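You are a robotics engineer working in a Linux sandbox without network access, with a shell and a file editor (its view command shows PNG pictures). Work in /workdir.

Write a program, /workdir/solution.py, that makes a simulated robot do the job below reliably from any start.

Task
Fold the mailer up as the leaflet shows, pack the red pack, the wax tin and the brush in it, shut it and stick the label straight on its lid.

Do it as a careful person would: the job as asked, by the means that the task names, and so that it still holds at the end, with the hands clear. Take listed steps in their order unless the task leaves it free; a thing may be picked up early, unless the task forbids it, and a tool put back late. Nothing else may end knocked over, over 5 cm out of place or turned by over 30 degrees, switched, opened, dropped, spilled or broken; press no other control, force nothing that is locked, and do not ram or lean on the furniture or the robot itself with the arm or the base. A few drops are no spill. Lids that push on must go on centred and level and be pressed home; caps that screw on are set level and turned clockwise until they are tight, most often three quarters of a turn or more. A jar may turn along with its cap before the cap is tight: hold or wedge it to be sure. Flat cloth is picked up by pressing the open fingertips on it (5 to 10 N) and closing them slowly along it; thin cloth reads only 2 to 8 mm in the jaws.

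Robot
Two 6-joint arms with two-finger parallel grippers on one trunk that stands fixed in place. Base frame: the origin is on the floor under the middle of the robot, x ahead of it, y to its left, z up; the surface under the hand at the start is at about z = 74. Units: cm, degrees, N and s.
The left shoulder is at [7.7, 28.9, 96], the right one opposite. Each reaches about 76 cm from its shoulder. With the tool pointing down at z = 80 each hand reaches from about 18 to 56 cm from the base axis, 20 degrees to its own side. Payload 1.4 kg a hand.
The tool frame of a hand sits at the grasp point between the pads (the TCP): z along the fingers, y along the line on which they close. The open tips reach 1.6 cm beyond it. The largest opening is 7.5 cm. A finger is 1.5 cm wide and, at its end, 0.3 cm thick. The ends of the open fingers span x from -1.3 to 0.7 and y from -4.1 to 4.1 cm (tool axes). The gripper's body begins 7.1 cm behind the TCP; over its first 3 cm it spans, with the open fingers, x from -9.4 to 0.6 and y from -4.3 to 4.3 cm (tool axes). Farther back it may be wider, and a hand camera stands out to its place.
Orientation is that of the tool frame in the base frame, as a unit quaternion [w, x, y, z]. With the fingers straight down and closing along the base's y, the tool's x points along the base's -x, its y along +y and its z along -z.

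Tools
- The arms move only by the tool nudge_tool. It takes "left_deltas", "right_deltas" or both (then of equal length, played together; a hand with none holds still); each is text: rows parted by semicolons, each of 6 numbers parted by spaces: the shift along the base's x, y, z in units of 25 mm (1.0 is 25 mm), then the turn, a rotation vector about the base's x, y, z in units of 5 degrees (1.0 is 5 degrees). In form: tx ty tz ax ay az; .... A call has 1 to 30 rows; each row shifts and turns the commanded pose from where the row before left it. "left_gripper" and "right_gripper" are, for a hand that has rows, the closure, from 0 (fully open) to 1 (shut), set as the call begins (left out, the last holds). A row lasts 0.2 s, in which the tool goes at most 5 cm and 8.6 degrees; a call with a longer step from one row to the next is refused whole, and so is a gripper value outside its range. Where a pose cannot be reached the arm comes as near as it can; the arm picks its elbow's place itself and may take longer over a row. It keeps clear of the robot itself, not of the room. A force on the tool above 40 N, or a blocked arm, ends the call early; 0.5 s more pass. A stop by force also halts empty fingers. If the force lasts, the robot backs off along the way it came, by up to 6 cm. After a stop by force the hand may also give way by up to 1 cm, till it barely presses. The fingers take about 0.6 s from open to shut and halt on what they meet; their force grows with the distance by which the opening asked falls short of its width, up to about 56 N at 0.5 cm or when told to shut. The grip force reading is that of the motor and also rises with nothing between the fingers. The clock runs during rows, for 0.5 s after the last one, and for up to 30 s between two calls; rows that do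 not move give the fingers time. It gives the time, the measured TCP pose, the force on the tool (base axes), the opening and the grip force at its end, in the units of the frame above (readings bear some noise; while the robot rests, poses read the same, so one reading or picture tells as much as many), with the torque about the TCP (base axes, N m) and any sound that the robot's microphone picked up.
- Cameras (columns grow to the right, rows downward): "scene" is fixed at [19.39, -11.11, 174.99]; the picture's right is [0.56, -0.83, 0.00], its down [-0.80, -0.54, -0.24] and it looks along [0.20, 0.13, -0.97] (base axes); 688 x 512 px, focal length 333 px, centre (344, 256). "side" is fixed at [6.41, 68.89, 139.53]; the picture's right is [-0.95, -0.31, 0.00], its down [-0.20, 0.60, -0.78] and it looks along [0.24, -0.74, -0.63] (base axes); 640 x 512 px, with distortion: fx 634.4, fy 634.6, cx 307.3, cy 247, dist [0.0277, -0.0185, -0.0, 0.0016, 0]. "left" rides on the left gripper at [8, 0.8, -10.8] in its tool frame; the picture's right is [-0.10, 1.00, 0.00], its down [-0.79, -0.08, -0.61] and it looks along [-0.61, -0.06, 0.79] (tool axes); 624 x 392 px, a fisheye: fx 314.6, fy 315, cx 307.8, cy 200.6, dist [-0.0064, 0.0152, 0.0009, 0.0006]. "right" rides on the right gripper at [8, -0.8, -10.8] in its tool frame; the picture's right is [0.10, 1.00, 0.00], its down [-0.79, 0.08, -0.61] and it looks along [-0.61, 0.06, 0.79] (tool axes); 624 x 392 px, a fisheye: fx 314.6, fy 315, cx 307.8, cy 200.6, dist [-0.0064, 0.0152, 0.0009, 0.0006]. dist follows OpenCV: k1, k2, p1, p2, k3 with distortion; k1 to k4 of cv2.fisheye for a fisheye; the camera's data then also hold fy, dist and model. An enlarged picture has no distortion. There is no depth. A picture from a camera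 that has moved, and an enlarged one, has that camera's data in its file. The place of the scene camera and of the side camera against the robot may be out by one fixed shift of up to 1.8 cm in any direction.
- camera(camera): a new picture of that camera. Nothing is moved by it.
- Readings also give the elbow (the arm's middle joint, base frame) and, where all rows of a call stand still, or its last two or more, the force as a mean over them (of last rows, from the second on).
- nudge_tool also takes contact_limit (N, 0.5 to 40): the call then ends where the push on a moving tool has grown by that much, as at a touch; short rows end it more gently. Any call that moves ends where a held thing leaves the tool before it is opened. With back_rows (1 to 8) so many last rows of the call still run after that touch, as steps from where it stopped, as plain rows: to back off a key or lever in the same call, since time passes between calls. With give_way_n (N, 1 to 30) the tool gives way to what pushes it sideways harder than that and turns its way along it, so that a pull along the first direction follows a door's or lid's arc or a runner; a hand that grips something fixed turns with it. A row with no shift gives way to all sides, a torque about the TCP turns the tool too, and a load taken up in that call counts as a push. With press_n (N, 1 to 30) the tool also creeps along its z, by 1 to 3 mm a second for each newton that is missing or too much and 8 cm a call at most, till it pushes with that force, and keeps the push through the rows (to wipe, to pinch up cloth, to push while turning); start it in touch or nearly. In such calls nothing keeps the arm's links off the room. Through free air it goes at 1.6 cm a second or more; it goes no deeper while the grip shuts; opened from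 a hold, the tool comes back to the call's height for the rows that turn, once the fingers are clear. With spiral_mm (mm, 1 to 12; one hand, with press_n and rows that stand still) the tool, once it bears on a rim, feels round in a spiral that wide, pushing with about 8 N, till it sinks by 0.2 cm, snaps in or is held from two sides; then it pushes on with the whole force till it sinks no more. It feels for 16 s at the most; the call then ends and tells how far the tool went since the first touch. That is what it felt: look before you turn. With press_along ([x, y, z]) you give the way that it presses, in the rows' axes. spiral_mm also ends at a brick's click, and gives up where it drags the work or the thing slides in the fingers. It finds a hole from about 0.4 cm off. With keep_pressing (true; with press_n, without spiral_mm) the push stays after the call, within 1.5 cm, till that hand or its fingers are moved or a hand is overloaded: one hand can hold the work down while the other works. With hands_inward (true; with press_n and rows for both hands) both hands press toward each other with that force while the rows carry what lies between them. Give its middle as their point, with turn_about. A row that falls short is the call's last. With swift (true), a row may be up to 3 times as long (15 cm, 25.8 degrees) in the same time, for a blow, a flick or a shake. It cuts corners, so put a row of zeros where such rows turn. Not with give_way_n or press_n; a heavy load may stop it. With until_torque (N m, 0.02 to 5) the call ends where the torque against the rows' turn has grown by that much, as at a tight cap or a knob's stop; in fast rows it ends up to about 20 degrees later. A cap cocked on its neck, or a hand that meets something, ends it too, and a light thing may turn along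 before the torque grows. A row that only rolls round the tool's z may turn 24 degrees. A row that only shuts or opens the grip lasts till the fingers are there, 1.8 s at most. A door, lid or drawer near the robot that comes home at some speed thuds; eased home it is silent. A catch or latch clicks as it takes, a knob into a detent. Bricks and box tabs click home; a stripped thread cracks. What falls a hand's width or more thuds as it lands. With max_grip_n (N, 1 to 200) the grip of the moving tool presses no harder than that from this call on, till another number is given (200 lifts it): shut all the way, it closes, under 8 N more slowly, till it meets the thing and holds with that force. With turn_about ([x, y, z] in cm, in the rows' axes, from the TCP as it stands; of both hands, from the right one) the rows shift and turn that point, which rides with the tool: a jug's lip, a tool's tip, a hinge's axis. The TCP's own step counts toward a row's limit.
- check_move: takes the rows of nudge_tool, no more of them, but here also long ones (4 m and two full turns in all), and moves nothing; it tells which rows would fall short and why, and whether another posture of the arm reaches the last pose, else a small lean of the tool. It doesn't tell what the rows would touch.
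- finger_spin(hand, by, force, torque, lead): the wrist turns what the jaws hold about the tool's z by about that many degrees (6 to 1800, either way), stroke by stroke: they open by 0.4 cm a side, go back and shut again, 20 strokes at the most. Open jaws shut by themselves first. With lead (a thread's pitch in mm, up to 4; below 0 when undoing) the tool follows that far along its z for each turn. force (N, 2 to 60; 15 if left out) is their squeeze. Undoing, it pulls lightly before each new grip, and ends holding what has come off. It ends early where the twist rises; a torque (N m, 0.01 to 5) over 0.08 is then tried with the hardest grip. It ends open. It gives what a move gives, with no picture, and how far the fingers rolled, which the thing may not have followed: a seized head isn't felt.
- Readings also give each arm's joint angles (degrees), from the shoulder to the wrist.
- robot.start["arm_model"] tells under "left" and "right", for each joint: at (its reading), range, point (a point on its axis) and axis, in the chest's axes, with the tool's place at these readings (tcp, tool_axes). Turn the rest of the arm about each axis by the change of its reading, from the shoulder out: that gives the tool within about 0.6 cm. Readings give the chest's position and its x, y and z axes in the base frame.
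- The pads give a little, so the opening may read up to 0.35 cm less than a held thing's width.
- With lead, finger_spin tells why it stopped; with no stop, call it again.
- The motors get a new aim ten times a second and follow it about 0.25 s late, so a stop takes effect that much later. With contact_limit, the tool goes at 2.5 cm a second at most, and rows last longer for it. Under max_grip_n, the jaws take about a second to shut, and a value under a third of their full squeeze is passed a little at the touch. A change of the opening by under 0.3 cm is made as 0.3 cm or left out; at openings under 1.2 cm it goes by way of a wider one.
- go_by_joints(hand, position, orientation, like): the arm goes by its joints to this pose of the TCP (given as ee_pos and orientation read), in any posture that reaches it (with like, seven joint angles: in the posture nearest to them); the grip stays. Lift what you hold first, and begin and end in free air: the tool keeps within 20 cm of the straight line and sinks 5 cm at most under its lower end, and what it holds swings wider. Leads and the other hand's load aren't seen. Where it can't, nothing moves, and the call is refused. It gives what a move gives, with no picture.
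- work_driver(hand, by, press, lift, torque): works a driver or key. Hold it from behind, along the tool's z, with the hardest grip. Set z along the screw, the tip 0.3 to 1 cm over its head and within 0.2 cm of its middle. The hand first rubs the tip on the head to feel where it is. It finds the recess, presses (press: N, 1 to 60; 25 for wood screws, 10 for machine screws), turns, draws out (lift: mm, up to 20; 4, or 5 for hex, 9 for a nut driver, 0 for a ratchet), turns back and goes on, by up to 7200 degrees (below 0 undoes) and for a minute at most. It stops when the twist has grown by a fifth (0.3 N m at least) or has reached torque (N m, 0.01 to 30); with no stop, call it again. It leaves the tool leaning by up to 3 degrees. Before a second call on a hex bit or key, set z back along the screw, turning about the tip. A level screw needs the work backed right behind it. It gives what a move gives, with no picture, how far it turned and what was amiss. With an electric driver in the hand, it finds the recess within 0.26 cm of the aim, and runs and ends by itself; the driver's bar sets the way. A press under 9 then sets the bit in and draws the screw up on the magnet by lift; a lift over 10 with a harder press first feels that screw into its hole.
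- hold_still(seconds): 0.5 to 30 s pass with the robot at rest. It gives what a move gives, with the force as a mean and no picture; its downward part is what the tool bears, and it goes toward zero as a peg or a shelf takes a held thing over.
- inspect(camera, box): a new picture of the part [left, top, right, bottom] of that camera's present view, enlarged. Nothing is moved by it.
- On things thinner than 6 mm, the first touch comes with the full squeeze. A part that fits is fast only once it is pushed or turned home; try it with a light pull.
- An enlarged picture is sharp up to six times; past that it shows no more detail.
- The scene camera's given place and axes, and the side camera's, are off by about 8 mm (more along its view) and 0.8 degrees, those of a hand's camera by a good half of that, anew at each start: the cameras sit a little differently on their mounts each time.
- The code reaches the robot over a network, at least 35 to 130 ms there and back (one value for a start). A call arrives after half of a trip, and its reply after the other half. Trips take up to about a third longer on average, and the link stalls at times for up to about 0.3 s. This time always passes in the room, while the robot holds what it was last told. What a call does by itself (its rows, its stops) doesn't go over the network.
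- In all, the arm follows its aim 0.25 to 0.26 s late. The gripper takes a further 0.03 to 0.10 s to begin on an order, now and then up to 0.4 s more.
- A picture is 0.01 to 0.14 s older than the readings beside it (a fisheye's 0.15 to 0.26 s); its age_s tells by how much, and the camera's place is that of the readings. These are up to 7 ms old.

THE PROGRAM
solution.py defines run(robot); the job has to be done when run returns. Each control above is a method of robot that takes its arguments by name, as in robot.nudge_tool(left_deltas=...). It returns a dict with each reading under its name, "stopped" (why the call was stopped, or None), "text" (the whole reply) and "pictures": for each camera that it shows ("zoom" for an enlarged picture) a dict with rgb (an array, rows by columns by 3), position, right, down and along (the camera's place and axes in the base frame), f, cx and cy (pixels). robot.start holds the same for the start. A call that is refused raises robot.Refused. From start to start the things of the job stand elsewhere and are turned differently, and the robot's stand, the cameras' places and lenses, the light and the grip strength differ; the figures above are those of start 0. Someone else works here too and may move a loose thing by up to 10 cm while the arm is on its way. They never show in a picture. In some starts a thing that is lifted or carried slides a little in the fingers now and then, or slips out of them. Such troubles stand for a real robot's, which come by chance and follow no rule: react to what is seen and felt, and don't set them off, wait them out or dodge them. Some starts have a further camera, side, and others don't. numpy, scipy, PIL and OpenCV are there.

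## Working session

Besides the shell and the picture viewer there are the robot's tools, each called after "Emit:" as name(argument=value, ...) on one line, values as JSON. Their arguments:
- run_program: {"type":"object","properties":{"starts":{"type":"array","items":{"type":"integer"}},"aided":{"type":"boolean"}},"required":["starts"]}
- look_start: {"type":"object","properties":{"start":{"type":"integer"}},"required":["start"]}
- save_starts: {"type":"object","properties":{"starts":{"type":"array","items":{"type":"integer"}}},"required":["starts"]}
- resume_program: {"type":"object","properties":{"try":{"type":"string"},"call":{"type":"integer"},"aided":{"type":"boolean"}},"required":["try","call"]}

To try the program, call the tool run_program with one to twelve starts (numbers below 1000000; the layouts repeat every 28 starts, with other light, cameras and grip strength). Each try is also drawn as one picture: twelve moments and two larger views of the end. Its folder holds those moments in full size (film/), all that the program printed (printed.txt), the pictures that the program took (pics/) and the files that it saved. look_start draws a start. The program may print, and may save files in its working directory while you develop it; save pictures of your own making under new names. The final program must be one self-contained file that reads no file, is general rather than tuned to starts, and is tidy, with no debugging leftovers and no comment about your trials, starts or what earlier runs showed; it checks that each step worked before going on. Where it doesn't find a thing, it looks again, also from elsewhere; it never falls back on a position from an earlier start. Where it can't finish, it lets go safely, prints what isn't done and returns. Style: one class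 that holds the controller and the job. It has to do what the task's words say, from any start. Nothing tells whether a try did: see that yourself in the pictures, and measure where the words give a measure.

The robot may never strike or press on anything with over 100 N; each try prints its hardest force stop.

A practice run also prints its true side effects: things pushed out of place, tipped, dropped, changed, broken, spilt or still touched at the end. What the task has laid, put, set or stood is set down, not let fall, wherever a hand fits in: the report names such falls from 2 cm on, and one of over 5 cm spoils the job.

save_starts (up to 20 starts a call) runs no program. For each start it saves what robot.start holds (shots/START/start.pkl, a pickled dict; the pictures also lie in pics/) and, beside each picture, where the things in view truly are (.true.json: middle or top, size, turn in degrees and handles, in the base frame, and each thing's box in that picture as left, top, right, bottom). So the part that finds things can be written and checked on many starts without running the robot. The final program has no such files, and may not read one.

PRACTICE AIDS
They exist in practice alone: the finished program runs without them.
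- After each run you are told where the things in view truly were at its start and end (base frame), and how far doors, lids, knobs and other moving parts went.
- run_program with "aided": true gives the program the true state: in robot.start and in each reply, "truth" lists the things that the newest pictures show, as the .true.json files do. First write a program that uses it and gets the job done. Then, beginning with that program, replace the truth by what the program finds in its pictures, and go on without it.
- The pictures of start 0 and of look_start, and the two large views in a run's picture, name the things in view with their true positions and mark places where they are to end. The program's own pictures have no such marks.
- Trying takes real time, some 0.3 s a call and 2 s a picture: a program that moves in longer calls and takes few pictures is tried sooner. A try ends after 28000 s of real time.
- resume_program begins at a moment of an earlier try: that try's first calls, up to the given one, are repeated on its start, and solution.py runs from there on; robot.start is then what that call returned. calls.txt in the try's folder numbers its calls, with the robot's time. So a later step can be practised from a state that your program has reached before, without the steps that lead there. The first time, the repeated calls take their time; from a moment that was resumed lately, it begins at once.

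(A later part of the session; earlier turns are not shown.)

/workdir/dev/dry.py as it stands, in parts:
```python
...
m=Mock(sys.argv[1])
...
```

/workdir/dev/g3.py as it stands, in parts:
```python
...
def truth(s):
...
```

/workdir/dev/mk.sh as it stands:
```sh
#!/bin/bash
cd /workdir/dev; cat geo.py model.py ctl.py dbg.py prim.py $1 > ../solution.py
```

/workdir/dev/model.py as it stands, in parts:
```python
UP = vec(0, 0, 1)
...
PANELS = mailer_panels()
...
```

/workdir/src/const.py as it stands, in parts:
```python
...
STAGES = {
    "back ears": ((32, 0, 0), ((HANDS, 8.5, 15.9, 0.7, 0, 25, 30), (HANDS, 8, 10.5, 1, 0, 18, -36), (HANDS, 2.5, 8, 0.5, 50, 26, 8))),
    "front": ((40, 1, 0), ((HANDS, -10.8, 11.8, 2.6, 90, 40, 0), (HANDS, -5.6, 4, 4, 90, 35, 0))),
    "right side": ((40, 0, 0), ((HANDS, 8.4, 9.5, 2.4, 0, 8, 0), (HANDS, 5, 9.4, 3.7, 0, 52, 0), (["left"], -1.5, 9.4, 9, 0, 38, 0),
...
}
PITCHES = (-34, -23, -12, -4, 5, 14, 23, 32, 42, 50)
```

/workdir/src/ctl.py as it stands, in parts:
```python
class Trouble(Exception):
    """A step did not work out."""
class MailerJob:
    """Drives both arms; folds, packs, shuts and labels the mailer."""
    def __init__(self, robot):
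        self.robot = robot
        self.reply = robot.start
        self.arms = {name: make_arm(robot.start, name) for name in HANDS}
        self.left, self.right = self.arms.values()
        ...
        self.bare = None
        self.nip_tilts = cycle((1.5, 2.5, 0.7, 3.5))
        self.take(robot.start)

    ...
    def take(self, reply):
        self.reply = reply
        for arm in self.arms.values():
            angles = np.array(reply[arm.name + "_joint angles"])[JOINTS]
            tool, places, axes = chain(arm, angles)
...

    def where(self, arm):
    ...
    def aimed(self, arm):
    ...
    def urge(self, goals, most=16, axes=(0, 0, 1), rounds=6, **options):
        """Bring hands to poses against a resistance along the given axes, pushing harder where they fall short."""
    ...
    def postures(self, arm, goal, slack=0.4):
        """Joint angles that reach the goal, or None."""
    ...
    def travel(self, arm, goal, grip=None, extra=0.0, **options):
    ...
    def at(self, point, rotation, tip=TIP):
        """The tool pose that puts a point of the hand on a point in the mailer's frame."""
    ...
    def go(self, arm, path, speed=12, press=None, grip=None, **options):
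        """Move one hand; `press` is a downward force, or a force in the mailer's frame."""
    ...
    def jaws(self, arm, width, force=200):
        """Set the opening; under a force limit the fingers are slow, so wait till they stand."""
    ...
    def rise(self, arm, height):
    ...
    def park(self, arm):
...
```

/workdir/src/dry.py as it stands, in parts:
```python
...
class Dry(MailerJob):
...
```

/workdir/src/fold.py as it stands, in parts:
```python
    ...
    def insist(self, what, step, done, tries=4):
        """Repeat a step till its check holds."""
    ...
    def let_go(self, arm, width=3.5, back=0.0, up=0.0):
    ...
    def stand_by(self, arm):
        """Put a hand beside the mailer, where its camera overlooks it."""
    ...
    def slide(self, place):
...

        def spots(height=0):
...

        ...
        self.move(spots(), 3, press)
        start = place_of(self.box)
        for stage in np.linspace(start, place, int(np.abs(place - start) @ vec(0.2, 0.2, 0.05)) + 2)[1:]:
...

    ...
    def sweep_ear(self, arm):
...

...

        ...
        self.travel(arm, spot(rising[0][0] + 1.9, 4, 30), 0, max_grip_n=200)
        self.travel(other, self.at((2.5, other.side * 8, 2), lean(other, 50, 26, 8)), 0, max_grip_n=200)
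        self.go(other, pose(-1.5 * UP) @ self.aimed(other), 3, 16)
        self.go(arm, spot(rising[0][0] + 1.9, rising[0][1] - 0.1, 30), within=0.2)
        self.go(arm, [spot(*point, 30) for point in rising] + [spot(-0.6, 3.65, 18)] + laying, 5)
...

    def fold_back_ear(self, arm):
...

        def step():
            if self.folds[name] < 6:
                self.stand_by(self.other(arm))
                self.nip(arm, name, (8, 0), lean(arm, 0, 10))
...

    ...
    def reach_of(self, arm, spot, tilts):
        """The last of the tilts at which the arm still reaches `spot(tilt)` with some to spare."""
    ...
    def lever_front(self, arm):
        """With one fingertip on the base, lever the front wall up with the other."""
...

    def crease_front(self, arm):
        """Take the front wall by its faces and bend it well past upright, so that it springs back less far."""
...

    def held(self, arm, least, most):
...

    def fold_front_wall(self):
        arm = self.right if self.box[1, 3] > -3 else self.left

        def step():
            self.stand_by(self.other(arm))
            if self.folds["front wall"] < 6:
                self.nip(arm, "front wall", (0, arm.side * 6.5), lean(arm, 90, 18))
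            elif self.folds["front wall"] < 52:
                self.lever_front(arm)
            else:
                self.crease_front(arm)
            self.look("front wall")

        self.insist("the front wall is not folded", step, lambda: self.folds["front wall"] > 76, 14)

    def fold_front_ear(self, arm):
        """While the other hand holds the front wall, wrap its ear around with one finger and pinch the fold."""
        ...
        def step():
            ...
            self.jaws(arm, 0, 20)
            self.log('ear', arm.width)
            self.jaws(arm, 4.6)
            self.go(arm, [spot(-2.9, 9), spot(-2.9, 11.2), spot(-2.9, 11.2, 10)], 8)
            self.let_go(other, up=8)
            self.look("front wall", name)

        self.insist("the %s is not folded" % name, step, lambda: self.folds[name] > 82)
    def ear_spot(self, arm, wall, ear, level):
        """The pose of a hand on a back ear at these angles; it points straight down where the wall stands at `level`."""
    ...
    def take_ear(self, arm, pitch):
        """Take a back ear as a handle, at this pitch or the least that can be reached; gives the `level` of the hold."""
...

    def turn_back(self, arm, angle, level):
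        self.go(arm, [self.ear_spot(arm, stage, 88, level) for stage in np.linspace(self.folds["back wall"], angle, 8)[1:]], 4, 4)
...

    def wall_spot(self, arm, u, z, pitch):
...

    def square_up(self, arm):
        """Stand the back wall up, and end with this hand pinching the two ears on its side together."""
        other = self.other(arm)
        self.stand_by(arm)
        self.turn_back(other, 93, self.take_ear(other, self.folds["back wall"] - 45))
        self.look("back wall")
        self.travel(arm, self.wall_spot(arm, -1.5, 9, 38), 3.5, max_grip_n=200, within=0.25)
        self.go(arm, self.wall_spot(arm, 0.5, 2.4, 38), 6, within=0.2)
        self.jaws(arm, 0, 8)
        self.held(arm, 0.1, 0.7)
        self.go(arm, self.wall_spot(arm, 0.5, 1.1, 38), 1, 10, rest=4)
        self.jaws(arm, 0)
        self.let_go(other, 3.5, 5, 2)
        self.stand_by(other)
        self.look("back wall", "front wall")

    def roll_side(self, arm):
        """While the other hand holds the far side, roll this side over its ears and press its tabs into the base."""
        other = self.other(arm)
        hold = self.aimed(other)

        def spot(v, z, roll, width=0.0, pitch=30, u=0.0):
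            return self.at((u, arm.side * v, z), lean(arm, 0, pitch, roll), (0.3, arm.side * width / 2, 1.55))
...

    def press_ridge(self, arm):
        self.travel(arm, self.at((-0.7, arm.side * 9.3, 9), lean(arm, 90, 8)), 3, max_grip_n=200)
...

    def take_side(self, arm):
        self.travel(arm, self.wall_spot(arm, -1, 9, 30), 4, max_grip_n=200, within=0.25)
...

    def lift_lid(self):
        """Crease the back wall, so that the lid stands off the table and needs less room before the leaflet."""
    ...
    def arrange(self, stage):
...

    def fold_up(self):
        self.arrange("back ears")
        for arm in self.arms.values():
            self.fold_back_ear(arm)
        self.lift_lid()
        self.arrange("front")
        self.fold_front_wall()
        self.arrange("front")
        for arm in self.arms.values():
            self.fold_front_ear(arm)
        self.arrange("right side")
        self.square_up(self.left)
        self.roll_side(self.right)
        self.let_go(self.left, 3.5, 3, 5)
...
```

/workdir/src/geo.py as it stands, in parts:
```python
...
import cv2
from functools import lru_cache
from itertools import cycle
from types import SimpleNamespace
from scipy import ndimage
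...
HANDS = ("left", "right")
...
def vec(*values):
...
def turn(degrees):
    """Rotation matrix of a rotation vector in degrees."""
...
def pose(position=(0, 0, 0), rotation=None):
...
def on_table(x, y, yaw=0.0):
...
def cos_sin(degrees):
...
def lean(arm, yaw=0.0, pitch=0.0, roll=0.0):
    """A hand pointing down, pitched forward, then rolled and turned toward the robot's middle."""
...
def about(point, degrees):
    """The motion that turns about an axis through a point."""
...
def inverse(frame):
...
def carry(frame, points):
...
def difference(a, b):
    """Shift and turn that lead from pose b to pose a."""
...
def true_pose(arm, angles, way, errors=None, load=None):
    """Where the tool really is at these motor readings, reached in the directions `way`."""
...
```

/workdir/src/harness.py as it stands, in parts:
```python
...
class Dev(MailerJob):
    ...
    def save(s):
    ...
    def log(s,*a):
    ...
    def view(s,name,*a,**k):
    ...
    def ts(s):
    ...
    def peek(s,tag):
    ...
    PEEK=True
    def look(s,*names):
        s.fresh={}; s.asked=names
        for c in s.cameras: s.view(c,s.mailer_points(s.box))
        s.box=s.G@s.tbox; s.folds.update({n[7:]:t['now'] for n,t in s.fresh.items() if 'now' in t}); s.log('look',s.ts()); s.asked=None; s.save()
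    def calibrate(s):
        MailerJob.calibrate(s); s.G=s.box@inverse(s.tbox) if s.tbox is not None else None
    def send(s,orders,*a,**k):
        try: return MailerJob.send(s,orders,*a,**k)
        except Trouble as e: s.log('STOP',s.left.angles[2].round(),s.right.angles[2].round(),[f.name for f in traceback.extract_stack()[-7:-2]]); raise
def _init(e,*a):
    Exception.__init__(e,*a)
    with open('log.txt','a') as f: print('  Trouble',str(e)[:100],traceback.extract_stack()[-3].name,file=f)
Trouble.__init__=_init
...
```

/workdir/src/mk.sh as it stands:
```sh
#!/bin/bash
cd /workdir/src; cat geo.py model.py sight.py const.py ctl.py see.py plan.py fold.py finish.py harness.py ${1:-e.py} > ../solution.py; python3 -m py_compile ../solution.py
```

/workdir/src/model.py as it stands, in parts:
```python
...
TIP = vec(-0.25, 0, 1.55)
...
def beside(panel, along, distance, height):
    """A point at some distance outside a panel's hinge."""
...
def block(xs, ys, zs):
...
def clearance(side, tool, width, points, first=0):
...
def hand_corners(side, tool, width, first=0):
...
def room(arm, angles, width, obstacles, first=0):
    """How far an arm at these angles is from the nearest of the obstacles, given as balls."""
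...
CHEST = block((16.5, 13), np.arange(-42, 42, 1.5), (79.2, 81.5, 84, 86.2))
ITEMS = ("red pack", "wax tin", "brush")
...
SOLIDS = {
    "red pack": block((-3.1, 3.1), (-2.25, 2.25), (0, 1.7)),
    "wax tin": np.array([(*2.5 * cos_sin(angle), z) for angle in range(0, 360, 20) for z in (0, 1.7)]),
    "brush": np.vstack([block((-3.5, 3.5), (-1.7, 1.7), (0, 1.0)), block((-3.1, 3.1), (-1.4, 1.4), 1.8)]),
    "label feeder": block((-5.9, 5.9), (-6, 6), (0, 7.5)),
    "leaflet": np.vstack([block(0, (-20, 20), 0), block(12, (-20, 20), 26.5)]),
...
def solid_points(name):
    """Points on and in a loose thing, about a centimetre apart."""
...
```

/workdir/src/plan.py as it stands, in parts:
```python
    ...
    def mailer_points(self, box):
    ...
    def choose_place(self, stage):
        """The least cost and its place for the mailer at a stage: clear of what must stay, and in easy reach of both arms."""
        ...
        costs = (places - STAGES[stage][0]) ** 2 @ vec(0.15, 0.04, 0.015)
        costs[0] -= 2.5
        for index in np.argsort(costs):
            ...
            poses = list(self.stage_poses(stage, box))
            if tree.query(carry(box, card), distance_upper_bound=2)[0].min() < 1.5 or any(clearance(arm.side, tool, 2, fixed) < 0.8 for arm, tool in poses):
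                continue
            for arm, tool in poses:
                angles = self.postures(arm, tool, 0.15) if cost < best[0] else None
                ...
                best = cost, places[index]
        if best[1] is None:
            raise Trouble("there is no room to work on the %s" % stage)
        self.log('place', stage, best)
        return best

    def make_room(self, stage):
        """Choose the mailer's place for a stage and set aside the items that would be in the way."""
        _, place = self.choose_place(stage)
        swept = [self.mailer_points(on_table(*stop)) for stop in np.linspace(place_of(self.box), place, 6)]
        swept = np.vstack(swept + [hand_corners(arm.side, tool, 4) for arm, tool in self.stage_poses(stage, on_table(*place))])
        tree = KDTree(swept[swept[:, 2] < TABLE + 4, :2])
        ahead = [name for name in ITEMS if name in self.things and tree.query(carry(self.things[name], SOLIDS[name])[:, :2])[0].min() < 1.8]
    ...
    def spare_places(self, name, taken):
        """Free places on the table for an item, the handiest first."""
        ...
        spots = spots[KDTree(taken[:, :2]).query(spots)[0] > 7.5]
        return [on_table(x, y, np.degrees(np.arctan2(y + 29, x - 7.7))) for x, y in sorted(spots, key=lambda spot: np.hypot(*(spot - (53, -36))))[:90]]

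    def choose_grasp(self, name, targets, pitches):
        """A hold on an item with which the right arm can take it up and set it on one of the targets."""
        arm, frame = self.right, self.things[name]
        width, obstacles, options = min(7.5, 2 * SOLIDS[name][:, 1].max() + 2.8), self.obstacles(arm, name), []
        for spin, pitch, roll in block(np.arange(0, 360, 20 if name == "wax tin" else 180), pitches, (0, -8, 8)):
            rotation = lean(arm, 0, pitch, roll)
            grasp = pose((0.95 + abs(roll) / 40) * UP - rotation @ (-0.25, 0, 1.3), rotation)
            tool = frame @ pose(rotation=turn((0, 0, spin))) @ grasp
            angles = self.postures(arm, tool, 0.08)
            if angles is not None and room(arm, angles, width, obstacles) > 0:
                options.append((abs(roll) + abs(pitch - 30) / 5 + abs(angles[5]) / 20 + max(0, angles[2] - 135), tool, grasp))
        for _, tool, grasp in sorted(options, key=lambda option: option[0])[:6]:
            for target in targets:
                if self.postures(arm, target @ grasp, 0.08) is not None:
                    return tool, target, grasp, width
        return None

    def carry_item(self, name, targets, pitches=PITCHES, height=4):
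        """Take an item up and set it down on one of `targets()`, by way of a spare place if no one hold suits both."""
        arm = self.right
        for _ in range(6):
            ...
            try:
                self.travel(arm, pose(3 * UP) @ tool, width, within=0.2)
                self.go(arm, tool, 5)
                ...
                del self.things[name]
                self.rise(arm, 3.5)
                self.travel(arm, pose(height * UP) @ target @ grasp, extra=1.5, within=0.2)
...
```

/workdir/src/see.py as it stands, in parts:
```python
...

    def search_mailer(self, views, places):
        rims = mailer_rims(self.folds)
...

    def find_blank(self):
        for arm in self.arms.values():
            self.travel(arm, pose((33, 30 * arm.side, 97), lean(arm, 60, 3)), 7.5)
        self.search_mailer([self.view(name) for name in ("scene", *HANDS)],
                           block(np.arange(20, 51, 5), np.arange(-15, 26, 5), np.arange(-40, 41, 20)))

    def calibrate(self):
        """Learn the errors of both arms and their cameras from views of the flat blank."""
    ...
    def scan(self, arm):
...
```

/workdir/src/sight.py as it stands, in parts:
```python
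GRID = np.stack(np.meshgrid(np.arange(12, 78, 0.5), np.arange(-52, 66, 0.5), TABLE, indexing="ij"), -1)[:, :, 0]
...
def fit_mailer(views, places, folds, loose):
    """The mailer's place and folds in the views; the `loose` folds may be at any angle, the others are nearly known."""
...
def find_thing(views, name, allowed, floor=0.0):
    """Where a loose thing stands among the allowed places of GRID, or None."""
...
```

```bash
cd /workdir/src; cat > ed.py <<'E'
import re
def rep(f,a,b,n=1):
    s=open(f).read(); assert s.count(a)>=1,(f,a); assert n==0 or s.count(a)==n,(f,a,s.count(a)); open(f,'w').write(s.replace(a,b))
def put(f,name,text):
    """replace a def (method or function) by text"""
    s=open(f).read(); m=re.search(r'^( *)def %s\(.*?(?=^\1(def |@|# )|^\S|\Z)'%name,s,re.S|re.M); assert m,(f,name)
    tail=re.search(r'\n*\Z',m[0])[0]
    open(f,'w').write(s[:m.start()]+(text.strip('\n')+tail if text.strip() else '')+s[m.end():])
E
python3 - <<'E'
from ed import *
put('see.py','search_mailer','''
    def look(self, *names):
        """Measure where the mailer is and how it is folded; the named folds have been worked on."""
        views = [self.view(name, self.mailer_points(self.box)) for name in self.cameras]
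        place, names = place_of(self.box), ("base", "back wall", *names)
        fit = fit_mailer(views, [place], self.folds, names)
        if fit.share < 0.8:
            places = place + block((0, -5, 5, -10, 10), (0, -5, 5, -10, 10), (0, -20, 20))
            names += ("front wall", "left outer wall", "right outer wall", "lid")
            fit = max(fit, fit_mailer(views, places, self.folds, names), key=lambda fit: fit.share)
        if fit.share < 0.55 or fit.count < 40:
            raise Trouble("the mailer cannot be made out")
        self.box, self.folds = fit.box, fit.folds
        return fit
''')
put('see.py','find_blank','''
    def find_blank(self):
        for arm in self.arms.values():
            self.travel(arm, pose((33, 30 * arm.side, 97), lean(arm, 60, 3)), 7.5)
        places = block(np.arange(20, 51, 5), np.arange(-15, 26, 5), np.arange(-40, 41, 20))
        self.box = on_table(*search_mailer([self.view(name) for name in ("scene", *HANDS)], places, self.folds))
''')
put('see.py','locate','''
    def hover(self, arm, point):
        """Bring a hand over a point, with its camera on it."""
        obstacles, heading = self.obstacles(arm), place_of(pose(rotation=np.outer(point - arm.points[0], np.ones(3))))[2]
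        for distance in (11, 17):
            for yaw, pitch in ((0, np.clip(point[0] - 42, 5, 25)), (40, 5), (80, 5), (0, 40), (40, -15), (80, -15)):
                rotation = lean(arm, yaw - arm.side * heading, pitch)
                goal = pose(point - rotation @ (-0.5, 0, distance), rotation)
                angles = self.postures(arm, goal)
                if angles is not None and angles[2] < 140 and room(arm, angles, 7.5, obstacles) > 2:
                    return self.travel(arm, goal, 7.5, max_grip_n=200)

    def locate(self, name):
        """Look at an item from close by; if it is not there any more, look for it all over the table."""
        arm = self.right
        for _ in range(4):
            frame = None
            if name in self.things:
                self.hover(arm, carry(self.things[name], UP))
                frame = find_thing([self.view(arm.name)], name, np.linalg.norm(GRID - self.things[name][:3, 3], axis=-1) < 14)
            if frame is not None and np.hypot(*(frame - self.things[name])[:2, 3]) < 2.5:
                self.things[name] = frame
                return
            self.things.pop(name, None)
            if frame is None:
                frame = find_thing(self.scan(arm) + [self.view(camera) for camera in self.cameras[:-2]], name, True)
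            if frame is not None:
                self.things[name] = frame
        raise Trouble("the %s was not found" % name)
''')
rep('see.py','place_of(pose(rotation=np.outer(point - arm.points[0], np.ones(3))))[2]','heading_of(point - arm.points[0])')
put('geo.py','place_of','''
def heading_of(vector):
    return np.degrees(np.arctan2(vector[1], vector[0]))


def place_of(frame):
    return vec(frame[0, 3], frame[1, 3], heading_of(frame[:, 0]))
''')
rep('geo.py','from itertools import cycle\n','')
rep('ctl.py','        self.nip_tilts = cycle((1.5, 2.5, 0.7, 3.5))\n','        self.clicked = False\n')
rep('ctl.py','''        self.reply = reply
        for arm''','''        self.reply = reply
        self.clicked |= "click" in reply.get("text", "")
        for arm''')
put('fold.py','nip','''
    def pin(self, arm, u, v, force, angles=(90, 35)):
        """Hold the blank down under shut fingertips."""
        spot = self.at((u, arm.side * v, 0.5), lean(arm, *angles))
        self.travel(arm, pose(UP * (1.5 + (5.65 - u) * max(0, self.folds["base"]) / 45)) @ spot, 0, max_grip_n=200)
        self.go(arm, spot, 3, force)

    def nip(self, arm, name, along, rotation):
        """Lift a flat flap off the table: nudge its edge, pinch it between that and its hinge, and tip the hand inward."""
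        panel = PANELS[name]
        width, inward = panel.length + 1.25, -np.sign(rotation[:, 1] @ panel.out)
        inner, outer = vec(0.5, inward * width / 2, 1.6), vec(0.5, -inward * width / 2, 1.6)

        def spot(distance, z, tilt, tip=outer):
            return self.at(beside(panel, along, distance, z), turn(-panel.axis * tilt) @ rotation, tip)

        def felt(tip):
            point = carry(inverse(self.box) @ self.where(arm), tip)
            return (point - panel.point) @ panel.out, point[2]

        self.travel(arm, spot(panel.length + 0.8, 3, 8), width, max_grip_n=200)
        self.go(arm, spot(panel.length + 0.8, 0.8, 8), within=0.25)
        self.go(arm, spot(panel.length + 0.8, -0.2, 8), 3, 3)
        self.urge({arm.name: spot(panel.length - 0.7, -0.2, 8)}, 8, (1, 1, 0), 3)
        edge, table = felt(outer)
        self.go(arm, spot(edge - width, table + 0.2, -1, inner), 3, 6)
        card = felt(inner)[1]
        self.go(arm, spot(edge - width, card - 0.1, np.degrees((card - table) / width), inner), 3, 18)
        self.log('nip', name, edge - panel.length, felt(inner)[0], table, card)
        self.go(arm, self.aimed(arm), press=18, grip=panel.length - 0.25, max_grip_n=8, rest=5)
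        pivot = carry(self.aimed(arm), (0.5, inward * arm.width / 2, 1.6))
        self.go(arm, [about(pivot, self.box[:3, :3] @ panel.axis * tilt) @ self.aimed(arm) for tilt in np.linspace(6, 39, 6)], press=12, rest=0)
        self.log('w', arm.width - panel.length)
        self.jaws(arm, 7.5)
        self.rise(arm, 2)
        self.go(arm, spot(edge, 8, 0))
''')
rep('fold.py','''        self.travel(other, self.at((2.5, other.side * 8, 2), lean(other, 50, 26, 8)), 0, max_grip_n=200)
        self.go(other, pose(-1.5 * UP) @ self.aimed(other), 3, 16)
''','''        self.pin(other, 2.5, 8, 16, (50, 26, 8))
''')
put('fold.py','crease_front','''
    def lay_front(self, arm):
        """With the blank held down, lay the front wall flat on the base, so that it springs back to upright."""
        def spot(x, z):
            return self.at(beside(PANELS["front wall"], (0, 3 * arm.side), x, z + 0.5), lean(arm, 90, 32), (0.3, 0, 1.55))

        start, laying = 6.25 * cos_sin(self.folds["front wall"])[0] + 2, [spot(*4.2 * cos_sin(angle)) for angle in np.linspace(110, 176, 5)]
        self.travel(arm, spot(start, 8), 0, max_grip_n=200)
        self.pin(self.other(arm), 3.2, 14.5, 16)
        self.go(arm, [spot(start, 3.7), spot(0, 3.9)], 5, rest=0)
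        self.go(arm, laying, 5, (1, 0, -6), rest=8)
        self.peek('laid')
        self.go(arm, laying[::-1] + [spot(2, 4.2), spot(2.5, 9)], 8)
        self.rise(self.other(arm), 9)
''')
put('fold.py','fold_front_wall','''
    def fold_front_wall(self):
        def step():
            self.prepare_front()
            arm = self.right if self.box[1, 3] > -3 else self.left
            self.stand_by(self.other(arm))
            if self.folds["front wall"] < 6:
                self.nip(arm, "front wall", (0, arm.side * 6.5), lean(arm, 90, 18))
            elif self.folds["front wall"] < 52:
                self.lever_front(arm)
            else:
                self.lay_front(arm)
            self.look("front wall")

        self.insist("the front wall is not folded", step, lambda: self.folds["front wall"] > 84, 14)
''')
rep('fold.py','''        def step():
            self.travel(arm, spot(-8.5, 11.8, 10)''','''        def step():
            self.prepare_front()
            self.travel(arm, spot(-8.5, 11.8, 10)''')
rep('fold.py','''            self.log('ear', arm.width)
''','''            self.held(arm, 0.38, 1.6)
            self.folds[name] = 95
''')
rep('fold.py','''            self.look("front wall", name)
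''','''            self.look("front wall")
''')
put('fold.py','turn_back','''
    def turn_back(self, arm, angle, level, press=4):
        self.go(arm, [self.ear_spot(arm, stage, 88, level) for stage in np.linspace(self.folds["back wall"], angle, 8)[1:]], 4, press)
        self.folds["back wall"] = angle - 3

    def crease_back(self, arm):
        """While the other hand pins the blank, turn the back wall up by its ear as far as this arm can, and ease it back."""
        level = self.take_ear(arm, -26)
        top = self.reach_of(arm, lambda angle: self.ear_spot(arm, angle, 88, level), np.linspace(level + 10, min(92, level + 56), 16))
        self.turn_back(arm, top, level)
        self.peek('top')
        self.turn_back(arm, 0.6 * top, level)
        self.let_go(arm, 3.5, 2, 4)
        self.stand_by(arm)
        self.look()
''')
put('fold.py','square_up','''
    def square_up(self, arm):
        """Stand the back wall up, and end with this hand pinching the two ears on its side together."""
        other = self.other(arm)
        self.stand_by(other)
        self.pin(arm, -2.5, 14.5, 8)
        self.look()
        for _ in range(3):
            if self.folds["back wall"] < 32:
                self.crease_back(other)
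        self.turn_back(other, 95, self.take_ear(other, self.folds["back wall"] - 48), 9)
        self.rise(arm, 9)
        self.look()
        self.travel(arm, self.wall_spot(arm, -1.5, 9, 38), 3.5, max_grip_n=200, within=0.25)
        self.go(arm, self.wall_spot(arm, 0.6, 2.2, 38), 6, within=0.2)
        self.jaws(arm, 0)
        self.held(arm, 0.1, 0.7)
        self.go(arm, self.aimed(arm), press=8)
        self.let_go(other, 3.5, 5, 2)
        self.stand_by(other)
        self.look("front wall")
''')
put('fold.py','roll_side','''
    def side_spot(self, arm, v, z, roll, pitch=30, u=0.0, width=0.0):
        return self.at((u, arm.side * v, z), lean(arm, 0, pitch, roll), (0.3, arm.side * width / 2, 1.55))

    def curl_side(self, arm):
        """The other hand tilts the mailer by its far side; this one scoops the flat side up and curls it over the ears."""
        other, spot = self.other(arm), partial(self.side_spot, arm)
        hold = self.aimed(other)
        self.travel(arm, spot(24.5, 4, 42, 10), 0, max_grip_n=200)
        self.go(arm, spot(24.5, 1.2, 42, 10), within=0.25)
        self.go(other, self.box @ about(vec(0, other.side * 10, 0), (9 * arm.side, 0, 0)) @ inverse(self.box) @ hold, 3)
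        self.go(arm, [spot(20.5, 1.4, 42, 10), spot(20.3, 3.5, 42, 10)], 5)
        self.go(other, hold, press=8)
        self.go(arm, [spot(18, 7.3, 42, 12), spot(14.5, 9.9, 38, 25), spot(10, 11.6, 35), spot(7, 10.8, 25), spot(5, 8.5, 18)], 5)
        for v, z in ((4.4, 6.6), (4.4, 5.3), (4.9, 4.2), (5.6, 3.3)):
            self.urge({arm.name: spot(v, z, 18)})
        self.peek('curled')
        self.go(arm, [spot(4.9, 4.5, 18), spot(5, 8, 18), spot(9, 10.5, 25), spot(17, 10.5, 30, 20), spot(21, 9, 35, 16)], 6)
        self.set_side(arm, 50, 40, 41)

    def clamp_side(self, arm):
        """Close the jaws over a curled side, and draw its inner wall down so that its tabs enter the base."""
        def jaw(v, z, roll, width=5.0):
            return self.side_spot(arm, v, z, roll, 16, -2.3, max(width, 1))

        self.go(arm, jaw(21, 7, 35), grip=5)
        self.go(arm, jaw(17, 4, 35), within=0.25)
        self.go(arm, [jaw(13.5, 4.2, 35), jaw(11.2, 5, 30), jaw(9.9, 4.6, 20)], 5)
        for width, z in ((4.7, 4.2), (3.9, 3.3), (2.9, 2.8), (2, 2.6), (0, 2.6)):
            self.urge({arm.name: jaw(10, z, 0, width)}, grip={arm.name: width}, max_grip_n=14)
        for roll in (8, 0):
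            self.go(arm, jaw(10, 2.7, roll, 0), 3, grip=0, max_grip_n=25, rest=4)
        self.jaws(arm, 0, 12)
        self.peek('rolled')
        self.held(arm, 0.6, 1.5)
        for z in (2.2, 1.7, 1.2):
            if not self.clicked:
                self.urge({arm.name: jaw(10, z, 0, 0)}, 24)
        self.peek('pressed')
        self.set_side(arm, 90, 81, 99)

    def set_side(self, arm, *angles):
        self.folds.update(zip((arm.name + " outer wall", arm.name + " wall top", arm.name + " inner wall"), angles))

    def fold_side(self, arm):
        """While the other hand holds the far side, roll this side over its ears till its tabs are home."""
        name, self.clicked = arm.name + " outer wall", False
        for _ in range(4):
            with suppress(Trouble):
                self.curl_side(arm)
                self.clamp_side(arm)
            self.let_go(arm, 4, up=8)
            self.stand_by(arm)
            self.look(name)
            for force in (14, 22):
                if self.folds[name] > 80 and not self.clicked:
                    self.press_ridge(arm, force)
                    self.look(name)
            if self.folds[name] > 80:
                self.let_go(self.other(arm), 3.5, 3, 5)
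                self.stand_by(self.other(arm))
                return self.look(name)
            self.set_side(arm, self.folds[name], 40, 60)
        raise Trouble("the %s side is not locked" % arm.name)
''')
put('fold.py','press_ridge','''
    def press_ridge(self, arm, force):
        self.travel(arm, self.at((-0.7, arm.side * 9.3, 9), lean(arm, 90, 8)), 3, max_grip_n=200)
        self.go(arm, pose(-1.5 * UP) @ self.aimed(arm), within=0.2)
        self.go(arm, pose(-0.8 * UP) @ self.aimed(arm), 3, force)
        self.rise(arm, 4)
        self.stand_by(arm)
''')
put('fold.py','take_side','''
    def take_side(self, stage):
        """Take the finished right side, draw the mailer to its place for a stage and hold it down there."""
        arm, place = self.right, self.make_room(stage)
        self.travel(arm, self.wall_spot(arm, -1, 9, 30), 4, max_grip_n=200, within=0.25)
        self.go(arm, self.wall_spot(arm, 0, 2.6, 30), 6)
        self.jaws(arm, 0)
        self.held(arm, 0.5, 1.5)
        grasp, stages = inverse(self.box) @ self.aimed(arm), np.linspace(place_of(self.box), place, 5)
        self.box = on_table(*place)
        self.go(arm, [on_table(*stage) @ grasp for stage in stages], 5, 1)
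        self.go(arm, self.aimed(arm), press=8)
        self.look()
''')
put('fold.py','drag','')
put('fold.py','lift_lid','''
    def prepare_front(self):
        """Bring the front wall into reach; if the leaflet leaves no room for that, crease the back wall so that the lid stands up."""
        for lifts in range(4):
            wall, cramped = self.folds["back wall"], self.choose_place("front")[0] > 4
            if self.folds["base"] < 8 and (wall > 36 - 2 * lifts or wall < 5 and not cramped):
                break
            self.arrange("back wall")
            arm = self.right if self.box[1, 3] > 0 else self.left
            self.stand_by(arm)
            self.pin(self.other(arm), 0, 14.5, 6)
            self.look()
            self.crease_back(arm)
            self.rise(self.other(arm), 9)
        self.arrange("front")
''')
put('fold.py','fold_up','''
    def fold_up(self):
        for arm in self.arms.values():
            self.fold_back_ear(arm)
        self.fold_front_wall()
        for arm in self.arms.values():
            self.fold_front_ear(arm)
        self.arrange("right side")
        self.square_up(self.left)
        self.fold_side(self.right)
        self.take_side("left side")
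        self.fold_side(self.left)
''')
rep('fold.py','''        def step():
            if self.folds[name] < 6:''','''        def step():
            self.arrange("back ears")
            if self.folds[name] < 6:''')
rep('geo.py','from functools import lru_cache\n','from contextlib import suppress\nfrom functools import lru_cache, partial\n')
rep('const.py','''(HANDS, 2.5, 8, 0.5, 50, 26, 8))),
''','''(HANDS, 2.5, 8, 0.5, 50, 26, 8),
                               (HANDS, 8, 15.5, 0, 0, 10, 0))),
    "back wall": ((37, 1, 0), ((HANDS, 0, 14.5, 0.5, 90, 35, 0), (HANDS, 8.4, 9.5, 2.4, 0, -8, 0))),
''')
rep('plan.py','''        if best[1] is None:
            raise Trouble("there is no room to work on the %s" % stage)
        self.log('place', stage, best)
''','''        if best[0] > 0: self.log('place', stage, *best)
''')
rep('plan.py','''        _, place = self.choose_place(stage)
''','''        _, place = self.choose_place(stage)
        if place is None:
            raise Trouble("there is no room to work on the %s" % stage)
''')
rep('plan.py','costs[0] -= 2.5','costs[0] = 0.5 * costs[0] - 2.5')
put('harness.py','look','''
    def look(s,*names):
        s.fresh={}; s.asked=names
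        try: fit=MailerJob.look(s,*names)
        finally: s.asked=None
        ab=lambda n:''.join(w[0] for w in n.split()).upper()
        if s.tbox is None: s.log('look',place_of(s.box).round(1),'s%.2f'%fit.share,*['%s=%.0f'%(ab(n),a) for n,a in s.folds.items() if abs(a-s.told.get(n,0))>3 and not s.told.update({n:a})])
        else:
            T={n[7:]:t['now'] for n,t in s.fresh.items() if 'now' in t}; e=place_of(inverse(s.G@s.tbox)@s.box)
            s.log('look',s.ts(),*['ERR',e.round(1)]*bool(np.abs(e/(.45,.45,2.5)).max()>1),*['s%.2f'%fit.share]*bool(fit.share<.85),*['%s?%.0f/%.0f'%(ab(n),s.folds[n],a) for n,a in T.items() if abs(s.folds[n]-a)>(4 if n in names+('back wall',) else 15)])
        s.save()
''')
E
cat t6.py dry.py t7.py
```

```text
from dry import *
sys.path.append('/workdir/dev'); from lay import truth
fr=lambda t:on_table(*t['centre'][:2],t['yaw']+90)
for n in ():
    s=Dry(n); T=truth(n);  s.box=fr(T['mailer']); s.things={k:fr(T[k]) for k in ITEMS}; s.things['label feeder']=fr(T['label'])@pose((4,0,0))
    print(n,[bool(s.choose_grasp(k,[on_table(50,-36),on_table(42,-36)],PITCHES)) for k in('red pack','brush')])
s=Dry(8,False); T=truth(8);  s.box=fr(T['mailer']); s.things={k:fr(T[k]) for k in ITEMS}; s.things['label feeder']=fr(T['label'])@pose((4,0,0)); s.things['leaflet']=on_table(63,0,15); s.bare=GRID[...,0]>20
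s.view=lambda *a:None; s.scan=lambda a:[]; import dry; dry.find_thing=lambda v,n,a:s.things[n]
def look(*N):
    for n in N: s.folds[n]=min(s.folds[n]+40,90)
    print(N,place_of(s.box),round(s.j3),round(s.gap,1),s.tops); s.reset()
s.look=look; s.park(s.left); s.park(s.right); s.fold_up(); print({k:place_of(v) for k,v in s.things.items()})
import sys,pickle,os; os.chdir('/workdir/tmp')
exec(open('/workdir/solution.py').read())
class Mock:
    class Refused(Exception): pass
    def __init__(s,n): s.start=pickle.load(open(f'/workdir/shots/{n}/start.pkl','rb'))
    def hold_still(s,seconds): return None
PL=block((16.5,14,11),np.arange(-42,42,1.5),(79.2,81.5,84,86.2))
class Dry(MailerJob):
    def __init__(s,n=11,fast=True):
        MailerJob.__init__(s,Mock(n)); s.fast=fast; s.reset()
    def reset(s): s.j3=0; s.gap=9; s.marg=99; s.tops=[]; s.path=[]
    def take(s,r): return r and MailerJob.take(s,r)
    def play(s,aims,push=None,grip=None,within=None,**k):
        for h,A in aims.items():
            a=s.arms[h]; a.aim=a.angles=A[-1]; a.width=max(0,(grip or {}).get(h,a.width)); a.push=(push or {}).get(h,np.zeros(3))
            for q in A[:0:-2]:
                T=true_pose(a,q,0.); s.j3=max(s.j3,q[2]); s.gap=min(s.gap,clearance(a.side,T,a.width,PL)); s.path.append((h,T,a.width,q))
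    def travel(s,a,goal,grip=None,*x,**k):
        if not s.fast: return MailerJob.travel(s,a,goal,grip,*x,**k)
        q=s.postures(a,goal)
        if q is None: raise Trouble('reach %s %s'%(a.name,goal[:3,3]))
        s.play({a.name:[a.aim,q]},grip=None if grip is None else {a.name:grip})
    def reach_of(s,*a): s.tops.append(MailerJob.reach_of(s,*a)); return s.tops[-1]
    def look(s,*a,**k): pass
    log=peek=held=look
from dry import *
sys.path.append('/workdir/dev'); from lay import truth
fr=lambda t:on_table(*t['centre'][:2],t['yaw']+90)
for n in (0,1,5,10,19,21,26):
    s=Dry(n); T=truth(n);  s.box=fr(T['mailer']); s.things={k:fr(T[k]) for k in ITEMS}; s.things['label feeder']=fr(T['label'])@pose((4,0,0))
    print(n,[bool(s.choose_grasp(k,[on_table(50,-36),on_table(42,-36)],PITCHES)) for k in('red pack','brush')])
```

```bash
cd /workdir/src; python3 - <<'E'
from ed import *
rep('plan.py','''            if tree.query(carry(box, card), distance_upper_bound=2)[0].min() < 1.5 or any(clearance(arm.side, tool, 2, fixed) < 0.8 for arm, tool in poses):
                continue
''','''            margin = 1.8 if index else 0.3
            if tree.query(carry(box, card), distance_upper_bound=2)[0].min() < margin:
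                continue
            if any(clearance(arm.side, tool, 2, fixed) < 0.7 * margin for arm, tool in poses):
                continue
''')
rep('fold.py','for lifts in range(4):','for _ in range(3):'); rep('fold.py','wall > 36 - 2 * lifts','wall > 35')
put('plan.py','choose_grasp','''
    def choose_grasp(self, name, targets, pitches):
        """A hold on an item with which the right arm can take it up and set it on one of the targets."""
        arm, frame = self.right, self.things[name]
        width, obstacles = min(7.5, 2 * SOLIDS[name][:, 1].max() + 2.8), self.obstacles(arm, name)
        for skew in (0, 14, -14, 28, -28) if pitches is PITCHES else (0,):
            options = []
            for spin, pitch, roll in block(skew + np.arange(0, 360, 30 if name == "wax tin" else 180), pitches, (0, -10, 10)):
                rotation = lean(arm, 0, pitch, roll)
                grasp = pose((0.95 + abs(roll) / 40) * UP - rotation @ (-0.25, 0, 1.3), rotation)
                tool = frame @ pose(rotation=turn((0, 0, spin))) @ grasp
                angles = self.postures(arm, tool, 0.08) if clearance(arm.side, tool, width, CHEST) > 0.5 else None
                if angles is not None and room(arm, angles, width, obstacles) > 0:
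                    options.append((abs(roll) + abs(pitch - 30) / 5 + abs(angles[5]) / 20 + max(0, angles[2] - 135), tool, grasp))
            for _, tool, grasp in sorted(options, key=lambda option: option[0])[:6]:
                for target in targets:
                    if self.postures(arm, target @ grasp, 0.08) is not None:
                        return tool, target, grasp, width
        return None
''')
rep('plan.py','''        return [on_table(x, y, np.degrees(np.arctan2(y + 29, x - 7.7))) for x, y in sorted(spots, key=lambda spot: np.hypot(*(spot - (53, -36))))[:90]]''',
'''        spots = sorted(spots, key=lambda spot: np.hypot(*(spot - (53, -36))))
        return [on_table(*spot, heading_of(spot - self.right.points[0, :2])) for spot in spots[:30] + spots[30:210:6]]''')
E
./mk.sh; cat > t7.py <<'E'
from dry import *
sys.path.append('/workdir/dev'); from lay import truth
fr=lambda t:on_table(*t['centre'][:2],t['yaw']+90)
for n in range(28):
    s=Dry(n); T=truth(n);  s.box=fr(T['mailer']); s.things={k:fr(T[k]) for k in ITEMS if k in T}; s.things['label feeder']=fr(T['label'])@pose((4,0,0)); s.bare=GRID[...,0]>20; s.park(s.left)
    for k in ITEMS:
        t=time.time()
        if k in s.things and not s.choose_grasp(k,s.spare_places(k,s.mailer_points(s.box)),PITCHES): print(n,k,place_of(s.things[k]),round(time.time()-t))
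E
python3 t7.py
```

```text
19 red pack [ 18.6 -20.8  52. ] 1
```

```bash
cd /workdir/src; cat > t9.py <<'E'
from dry import *
s=Dry(19); arm=s.right; frame=on_table(18.6,-20.8,52); o=[]
for spin,pitch,roll in block(np.arange(0,360,15),PITCHES,(0,-10,10,-20,20)):
    rotation=lean(arm,0,pitch,roll); grasp=pose((0.95+abs(roll)/40)*UP-rotation@(-.25,0,1.3),rotation)
    tool=frame@pose((1.8,0,0),turn((0,0,spin)))@grasp
    for w in (7,0):
        c=clearance(-1,tool,w,CHEST)
        if c>0:
            q=s.postures(arm,tool,.1)
            if q is not None: o.append((w,spin,pitch,roll,round(c,1),*q.round()))
o=np.array(o); print(o[o[:,0]==7][:14]); print(len(o)); z=o[o[:,0]==0]; print(z[np.argsort(z[:,7])][:5])
print(arm.limits)
E
python3 t9.py
```

```text
[[  7.    0.  -34.    0.    0.4  44.   45.  115.   55.   94.   -7. ]
 [  7.    0.  -34.   10.    0.8  40.   46.  114.   57.   88.  -16. ]
 [  7.    0.  -34.  -20.    0.2  52.   45.  115.   56.  106.   11. ]
 [  7.    0.  -34.   20.    1.   36.   48.  111.   61.   83.  -24. ]
 [  7.   15.  -34.   20.    0.5  43.   48.  111.   61.   88.  -31. ]
 [  7.  255.  -34.  -10.    0.3   3.   36.  136.   38.   67.   53. ]
 [  7.  255.  -34.  -20.    0.9   6.   40.  129.   46.   71.   59. ]
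 [  7.  270.  -34.    0.    1.4   6.   36.  134.   37.   67.   38. ]
 [  7.  270.  -34.  -10.    1.5   9.   39.  129.   44.   72.   45. ]
 [  7.  270.  -34.   10.    1.1   2.   34.  139.   31.   62.   31. ]
 [  7.  270.  -34.  -20.    1.3  12.   43.  123.   52.   76.   51. ]
 [  7.  270.  -34.   20.    1.   -3.   33.  143.   26.   56.   23. ]
 [  7.  285.  -34.    0.    2.1  12.   39.  127.   43.   71.   30. ]
 [  7.  285.  -34.  -10.    1.9  15.   42.  123.   50.   76.   37. ]]
377
[[  0.   15.  -34.   20.    2.2  43.   48.  111.   61.   88.  -31. ]
 [  0.    0.  -34.   20.    2.7  36.   48.  111.   61.   83.  -24. ]
 [  0.  330.  -34.  -20.    2.   39.   48.  111.   61.   96.   25. ]
 [  0.  315.  -34.  -20.    2.9  32.   48.  111.   61.   91.   31. ]
 [  0.  345.  -34.  -20.    1.6  46.   47.  112.   59.  101.   18. ]]
[[-144.  169.]
 [ -84.  114.]
 [   6.  171.]
 [ -84.   84.]
 [   6.  174.]
 [-114.  114.]]
```

```bash
cd /workdir/src; python3 - <<'E'
from ed import *
rep('plan.py','for skew in (0, 14, -14, 28, -28) if pitches is PITCHES else (0,):','for shift, skew in product((0, 1.7, -1.7), (0, 18, -18)) if pitches is PITCHES else [(0, 0)]:')
rep('plan.py','frame @ pose(rotation=turn((0, 0, spin))) @ grasp','frame @ pose((shift, 0, 0), turn((0, 0, spin))) @ grasp')
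rep('plan.py','self.travel(arm, pose(3 * UP) @ tool, width, within=0.2)','self.travel(arm, pose(UP) @ tool @ pose(-2.5 * UP), width, max_grip_n=200, within=0.2)')
rep('plan.py','self.rise(arm, 3.5)','self.go(arm, pose(UP) @ tool @ pose(-3.5 * UP), 8)')
rep('const.py','PITCHES = (-34, -23,','PITCHES = (-42, -33, -23,')
rep('geo.py','from types','from itertools import product\nfrom types')
E
./mk.sh; python3 t7.py; cat > t9.py <<'E'
from dry import *
sys.path.append('/workdir/dev'); from lay import truth
fr=lambda t:on_table(*t['centre'][:2],t['yaw']+90)
H=lambda dip,psi,k: turn((0,dip,0))@turn((0,0,psi))@turn((90*k,0,0))@turn((0,-90,0))@np.diag([-1.,1,-1])
P=lambda F,p,R:F@pose(vec(*p)-R@TIP,R)
PS=(30,15,0,-15,-30,-45)
s=Dry(0); a=s.left
def ok(T,j=146):
    q=s.postures(a,T,.1); return q is not None and q[2]<j and clearance(1,T,4,CHEST)>1
for n in range(28):
    F=fr(truth(n)['label']); o=[]
    for k in(-1,1):
        o.append(''.join(next((str(d//10) for d in(30,40,50,60,70) if all(ok(P(F,p,H(d,psi,k))) for p in((-3.5,0,6.7),(-3.8,0,10.5),(-1,0,12.5)))),'.') for psi in PS))
    print(n,place_of(F).round().astype(int),*o,end=' | ')
print()
for x in (38,43):
  for y in (-8,0,8,16):
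    print(x,y,*[''.join('x' if all(ok(P(on_table(x,y,yaw),p,H(40,psi,-1))) for p in((-2.2,0,7.2),(-7,0,9.5),(-.8,0,13))) else '.' for psi in PS) for yaw in(0,-10,-20,-30,-40)])
E
python3 t9.py
```

```text
19 red pack [ 18.6 -20.8  52. ] 3
0 [38 33  2] 7..753 67..7. | 1 [44 19  0] .66765 335677 | 2 [40 37 29] .77.77 3567.. | 3 [43 38 25] .67765 346676 | 4 [ 45  40 -34] 63333. ...... | 5 [34 45  3] ..6443 ...... | 6 [54 32 17] 334433 333443 | 7 [43 37 23] .67765 356777 | 8 [33 31 -1] ....74 ...... | 9 [25 37 20] ...... ...... | 10 [ 34  40 -17] ..6433 ...... | 11 [39 39  3] 777533 7777.. | 12 [54 34 17] 334333 333443 | 13 [56 32 36] ...333 333333 | 14 [32 49 33] 7.7754 67..7. | 15 [42 32 -5] 777633 67776. | 16 [44 34 21] .67765 346777 | 17 [46 46 -2] 653333 665... | 18 [40 28 35] ...... 3337.. | 19 [26 44  5] ...333 ...... | 20 [48 44  9] 555333 45554. | 21 [49 38 -7] 554333 5554.. | 22 [38 40 -2] .76533 ..7... | 23 [29 36 11] .....7 ...... | 24 [48 38 32] ..5654 333566 | 25 [ 41  33 -23] .75333 ...... | 26 [ 54  36 -19] 433333 443... | 27 [41 27 18] ..7..7 3367.. | 
38 -8 ...... ...... .....x ..x.xx .xxxxx
38 0 ...... ...... ...... .....x ....xx
38 8 ...... ...... ...... .....x ....xx
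38 16 ...... ...... .....x .....x ....xx
43 -8 ...... ....xx ..xxxx .xxxxx xxxxxx
43 0 ...... ...... .....x x...xx ...xxx
43 8 ...... ...... .....x ....xx ...xxx
43 16 ...... ...... .....x ....xx ...xxx
```

```bash
cd /workdir/src; cat > t9.py <<'E'
from dry import *
sys.path.append('/workdir/dev'); from lay import truth
fr=lambda t:on_table(*t['centre'][:2],t['yaw']+90)
H=lambda dip,psi,k: turn((0,dip,0))@turn((0,0,psi))@turn((90*k,0,0))@turn((0,-90,0))@np.diag([-1.,1,-1])
P=lambda F,p,R:F@pose(vec(*p)-R@TIP,R)
PS=(75,60,45,30,15,0,-15,-30,-45,-60,-75)
s=Dry(0)
def ok(a,T,obs,w,j=148):
    if clearance(a.side,T,w,CHEST)<1 or clearance(a.side,T,w,obs,2)<.3 or hand_corners(a.side,T,w)[:,2].min()<75: return False
    q=s.postures(a,T,.1); return q is not None and q[2]<j and np.abs(difference(true_pose(a,q,0.),T)[3:]).max()<1.5
print(PS)
for n in (0,2,5,8,9,10,14,18,19,22,23,25,27):
    F=fr(truth(n)['label']); o=[]; obs=carry(F@pose((4.05,0,0)),solid_points('label feeder'))
    for a,k in((s.left,-1),(s.left,1),(s.right,-1)):
        o.append(''.join(next((str(d//10) for d in(30,40,50,60,70,10) if all(ok(a,P(F,p,H(d,psi,k)),obs,w) for p,w in(((-3.5,0,6.7),3),((-3.8,0,9.5),3),((-1,0,12.5),0)))),'.') for psi in PS))
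    print(n,place_of(F).round().astype(int),*o)
for a,k in((s.left,-1),(s.left,1),(s.right,-1)):
 for x,y in ((40,-4),(45,-8),(45,4)):
  for d in (40,65):
    print(a.name[0],k,x,y,d,*[''.join('x' if all(ok(a,P(on_table(x,y,yaw),p,H(d,psi,k)),carry(on_table(x,y,yaw),block(range(-6,7),range(-10,11),6.4)),1.4) for p in((-2.2,0,7.4),(-6,0,9.5),(-.8,0,13))) else '.' for psi in PS) for yaw in(0,-15,-30,-45)])
E
python3 t9.py
```

```text
(75, 60, 45, 30, 15, 0, -15, -30, -45, -60, -75)
0 [38 33  2] ...777753.. ..467777... 3333.......
2 [40 37 29] .....777... ..4346777.. 3333.......
5 [34 45  3] ....76443.. ........... ...........
8 [33 31 -1] .......74.. ..47....... 4555.......
9 [25 37 20] ........... ........... ...........
10 [ 34  40 -17] .....5434.. ........... ...........
14 [32 49 33] ...777754.. ..467777... ...........
18 [40 28 35] ........... ...3336.... 333333.....
19 [26 44  5] ......333.. ........... ...........
22 [38 40 -2] ....76433.. .....7..... 33.........
23 [29 36 11] .......7... ........... .67........
25 [ 41  33 -23] ....75333.. ........... 34.........
27 [41 27 18] .....7..... ..43367.... 333333.....
l -1 40 -4 40 ........... ......x.... ....xxx.... ..xxxxx....
l -1 40 -4 65 ........... .......x... ....xxxx... ..xxxxxx...
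l -1 45 -8 40 ........... ......x.... ....xxx.... ..xxxxx....
l -1 45 -8 65 ........... .......x... ....xxxx... ..xxxxxx...
l -1 45 4 40 ........... ........... ...x..x.... ..x..xx....
l -1 45 4 65 ........... .....xxx... ...xxxxx... .xxxxxxx...
l 1 40 -4 40 ....xxxxx.. ....xxxx... ....xxx.x.. .......x...
l 1 40 -4 65 ....xxxxxx. ...xxxxxxx. ...xxxxxxx. .......xx..
l 1 45 -8 40 ....xxxxx.. ....xxxxx.. ....xxxxx.. ...........
l 1 45 -8 65 .....xxxxx. ....xxxxxx. ...xxxxxxx. ......xxx..
l 1 45 4 40 ....xxxx... ....xxx.... ....xx.xx.. ......x....
l 1 45 4 65 ....xxxxxx. ...xxxxxxx. ...xxxxxx.. ...xxxx....
r -1 40 -4 40 ....xxx.... ...xxxx.... ..xxxx..... ..xxxx.....
r -1 40 -4 65 ..xxxxxx... ..xxxxx.... ..xxxx..... .xxxxx.....
r -1 45 -8 40 ....xxx.... ...xxxx.... ..xxxxx.... ..xxxx.....
r -1 45 -8 65 .xxxxxxx... ..xxxxx.... ..xxxxx.... .xxxxx.....
r -1 45 4 40 ..xxxxx.... ..xxxx..... ..xxxx..... ..xxx......
r -1 45 4 65 .xxxxx..... .xxxxx..... .xxxx...... .xxxx......
```

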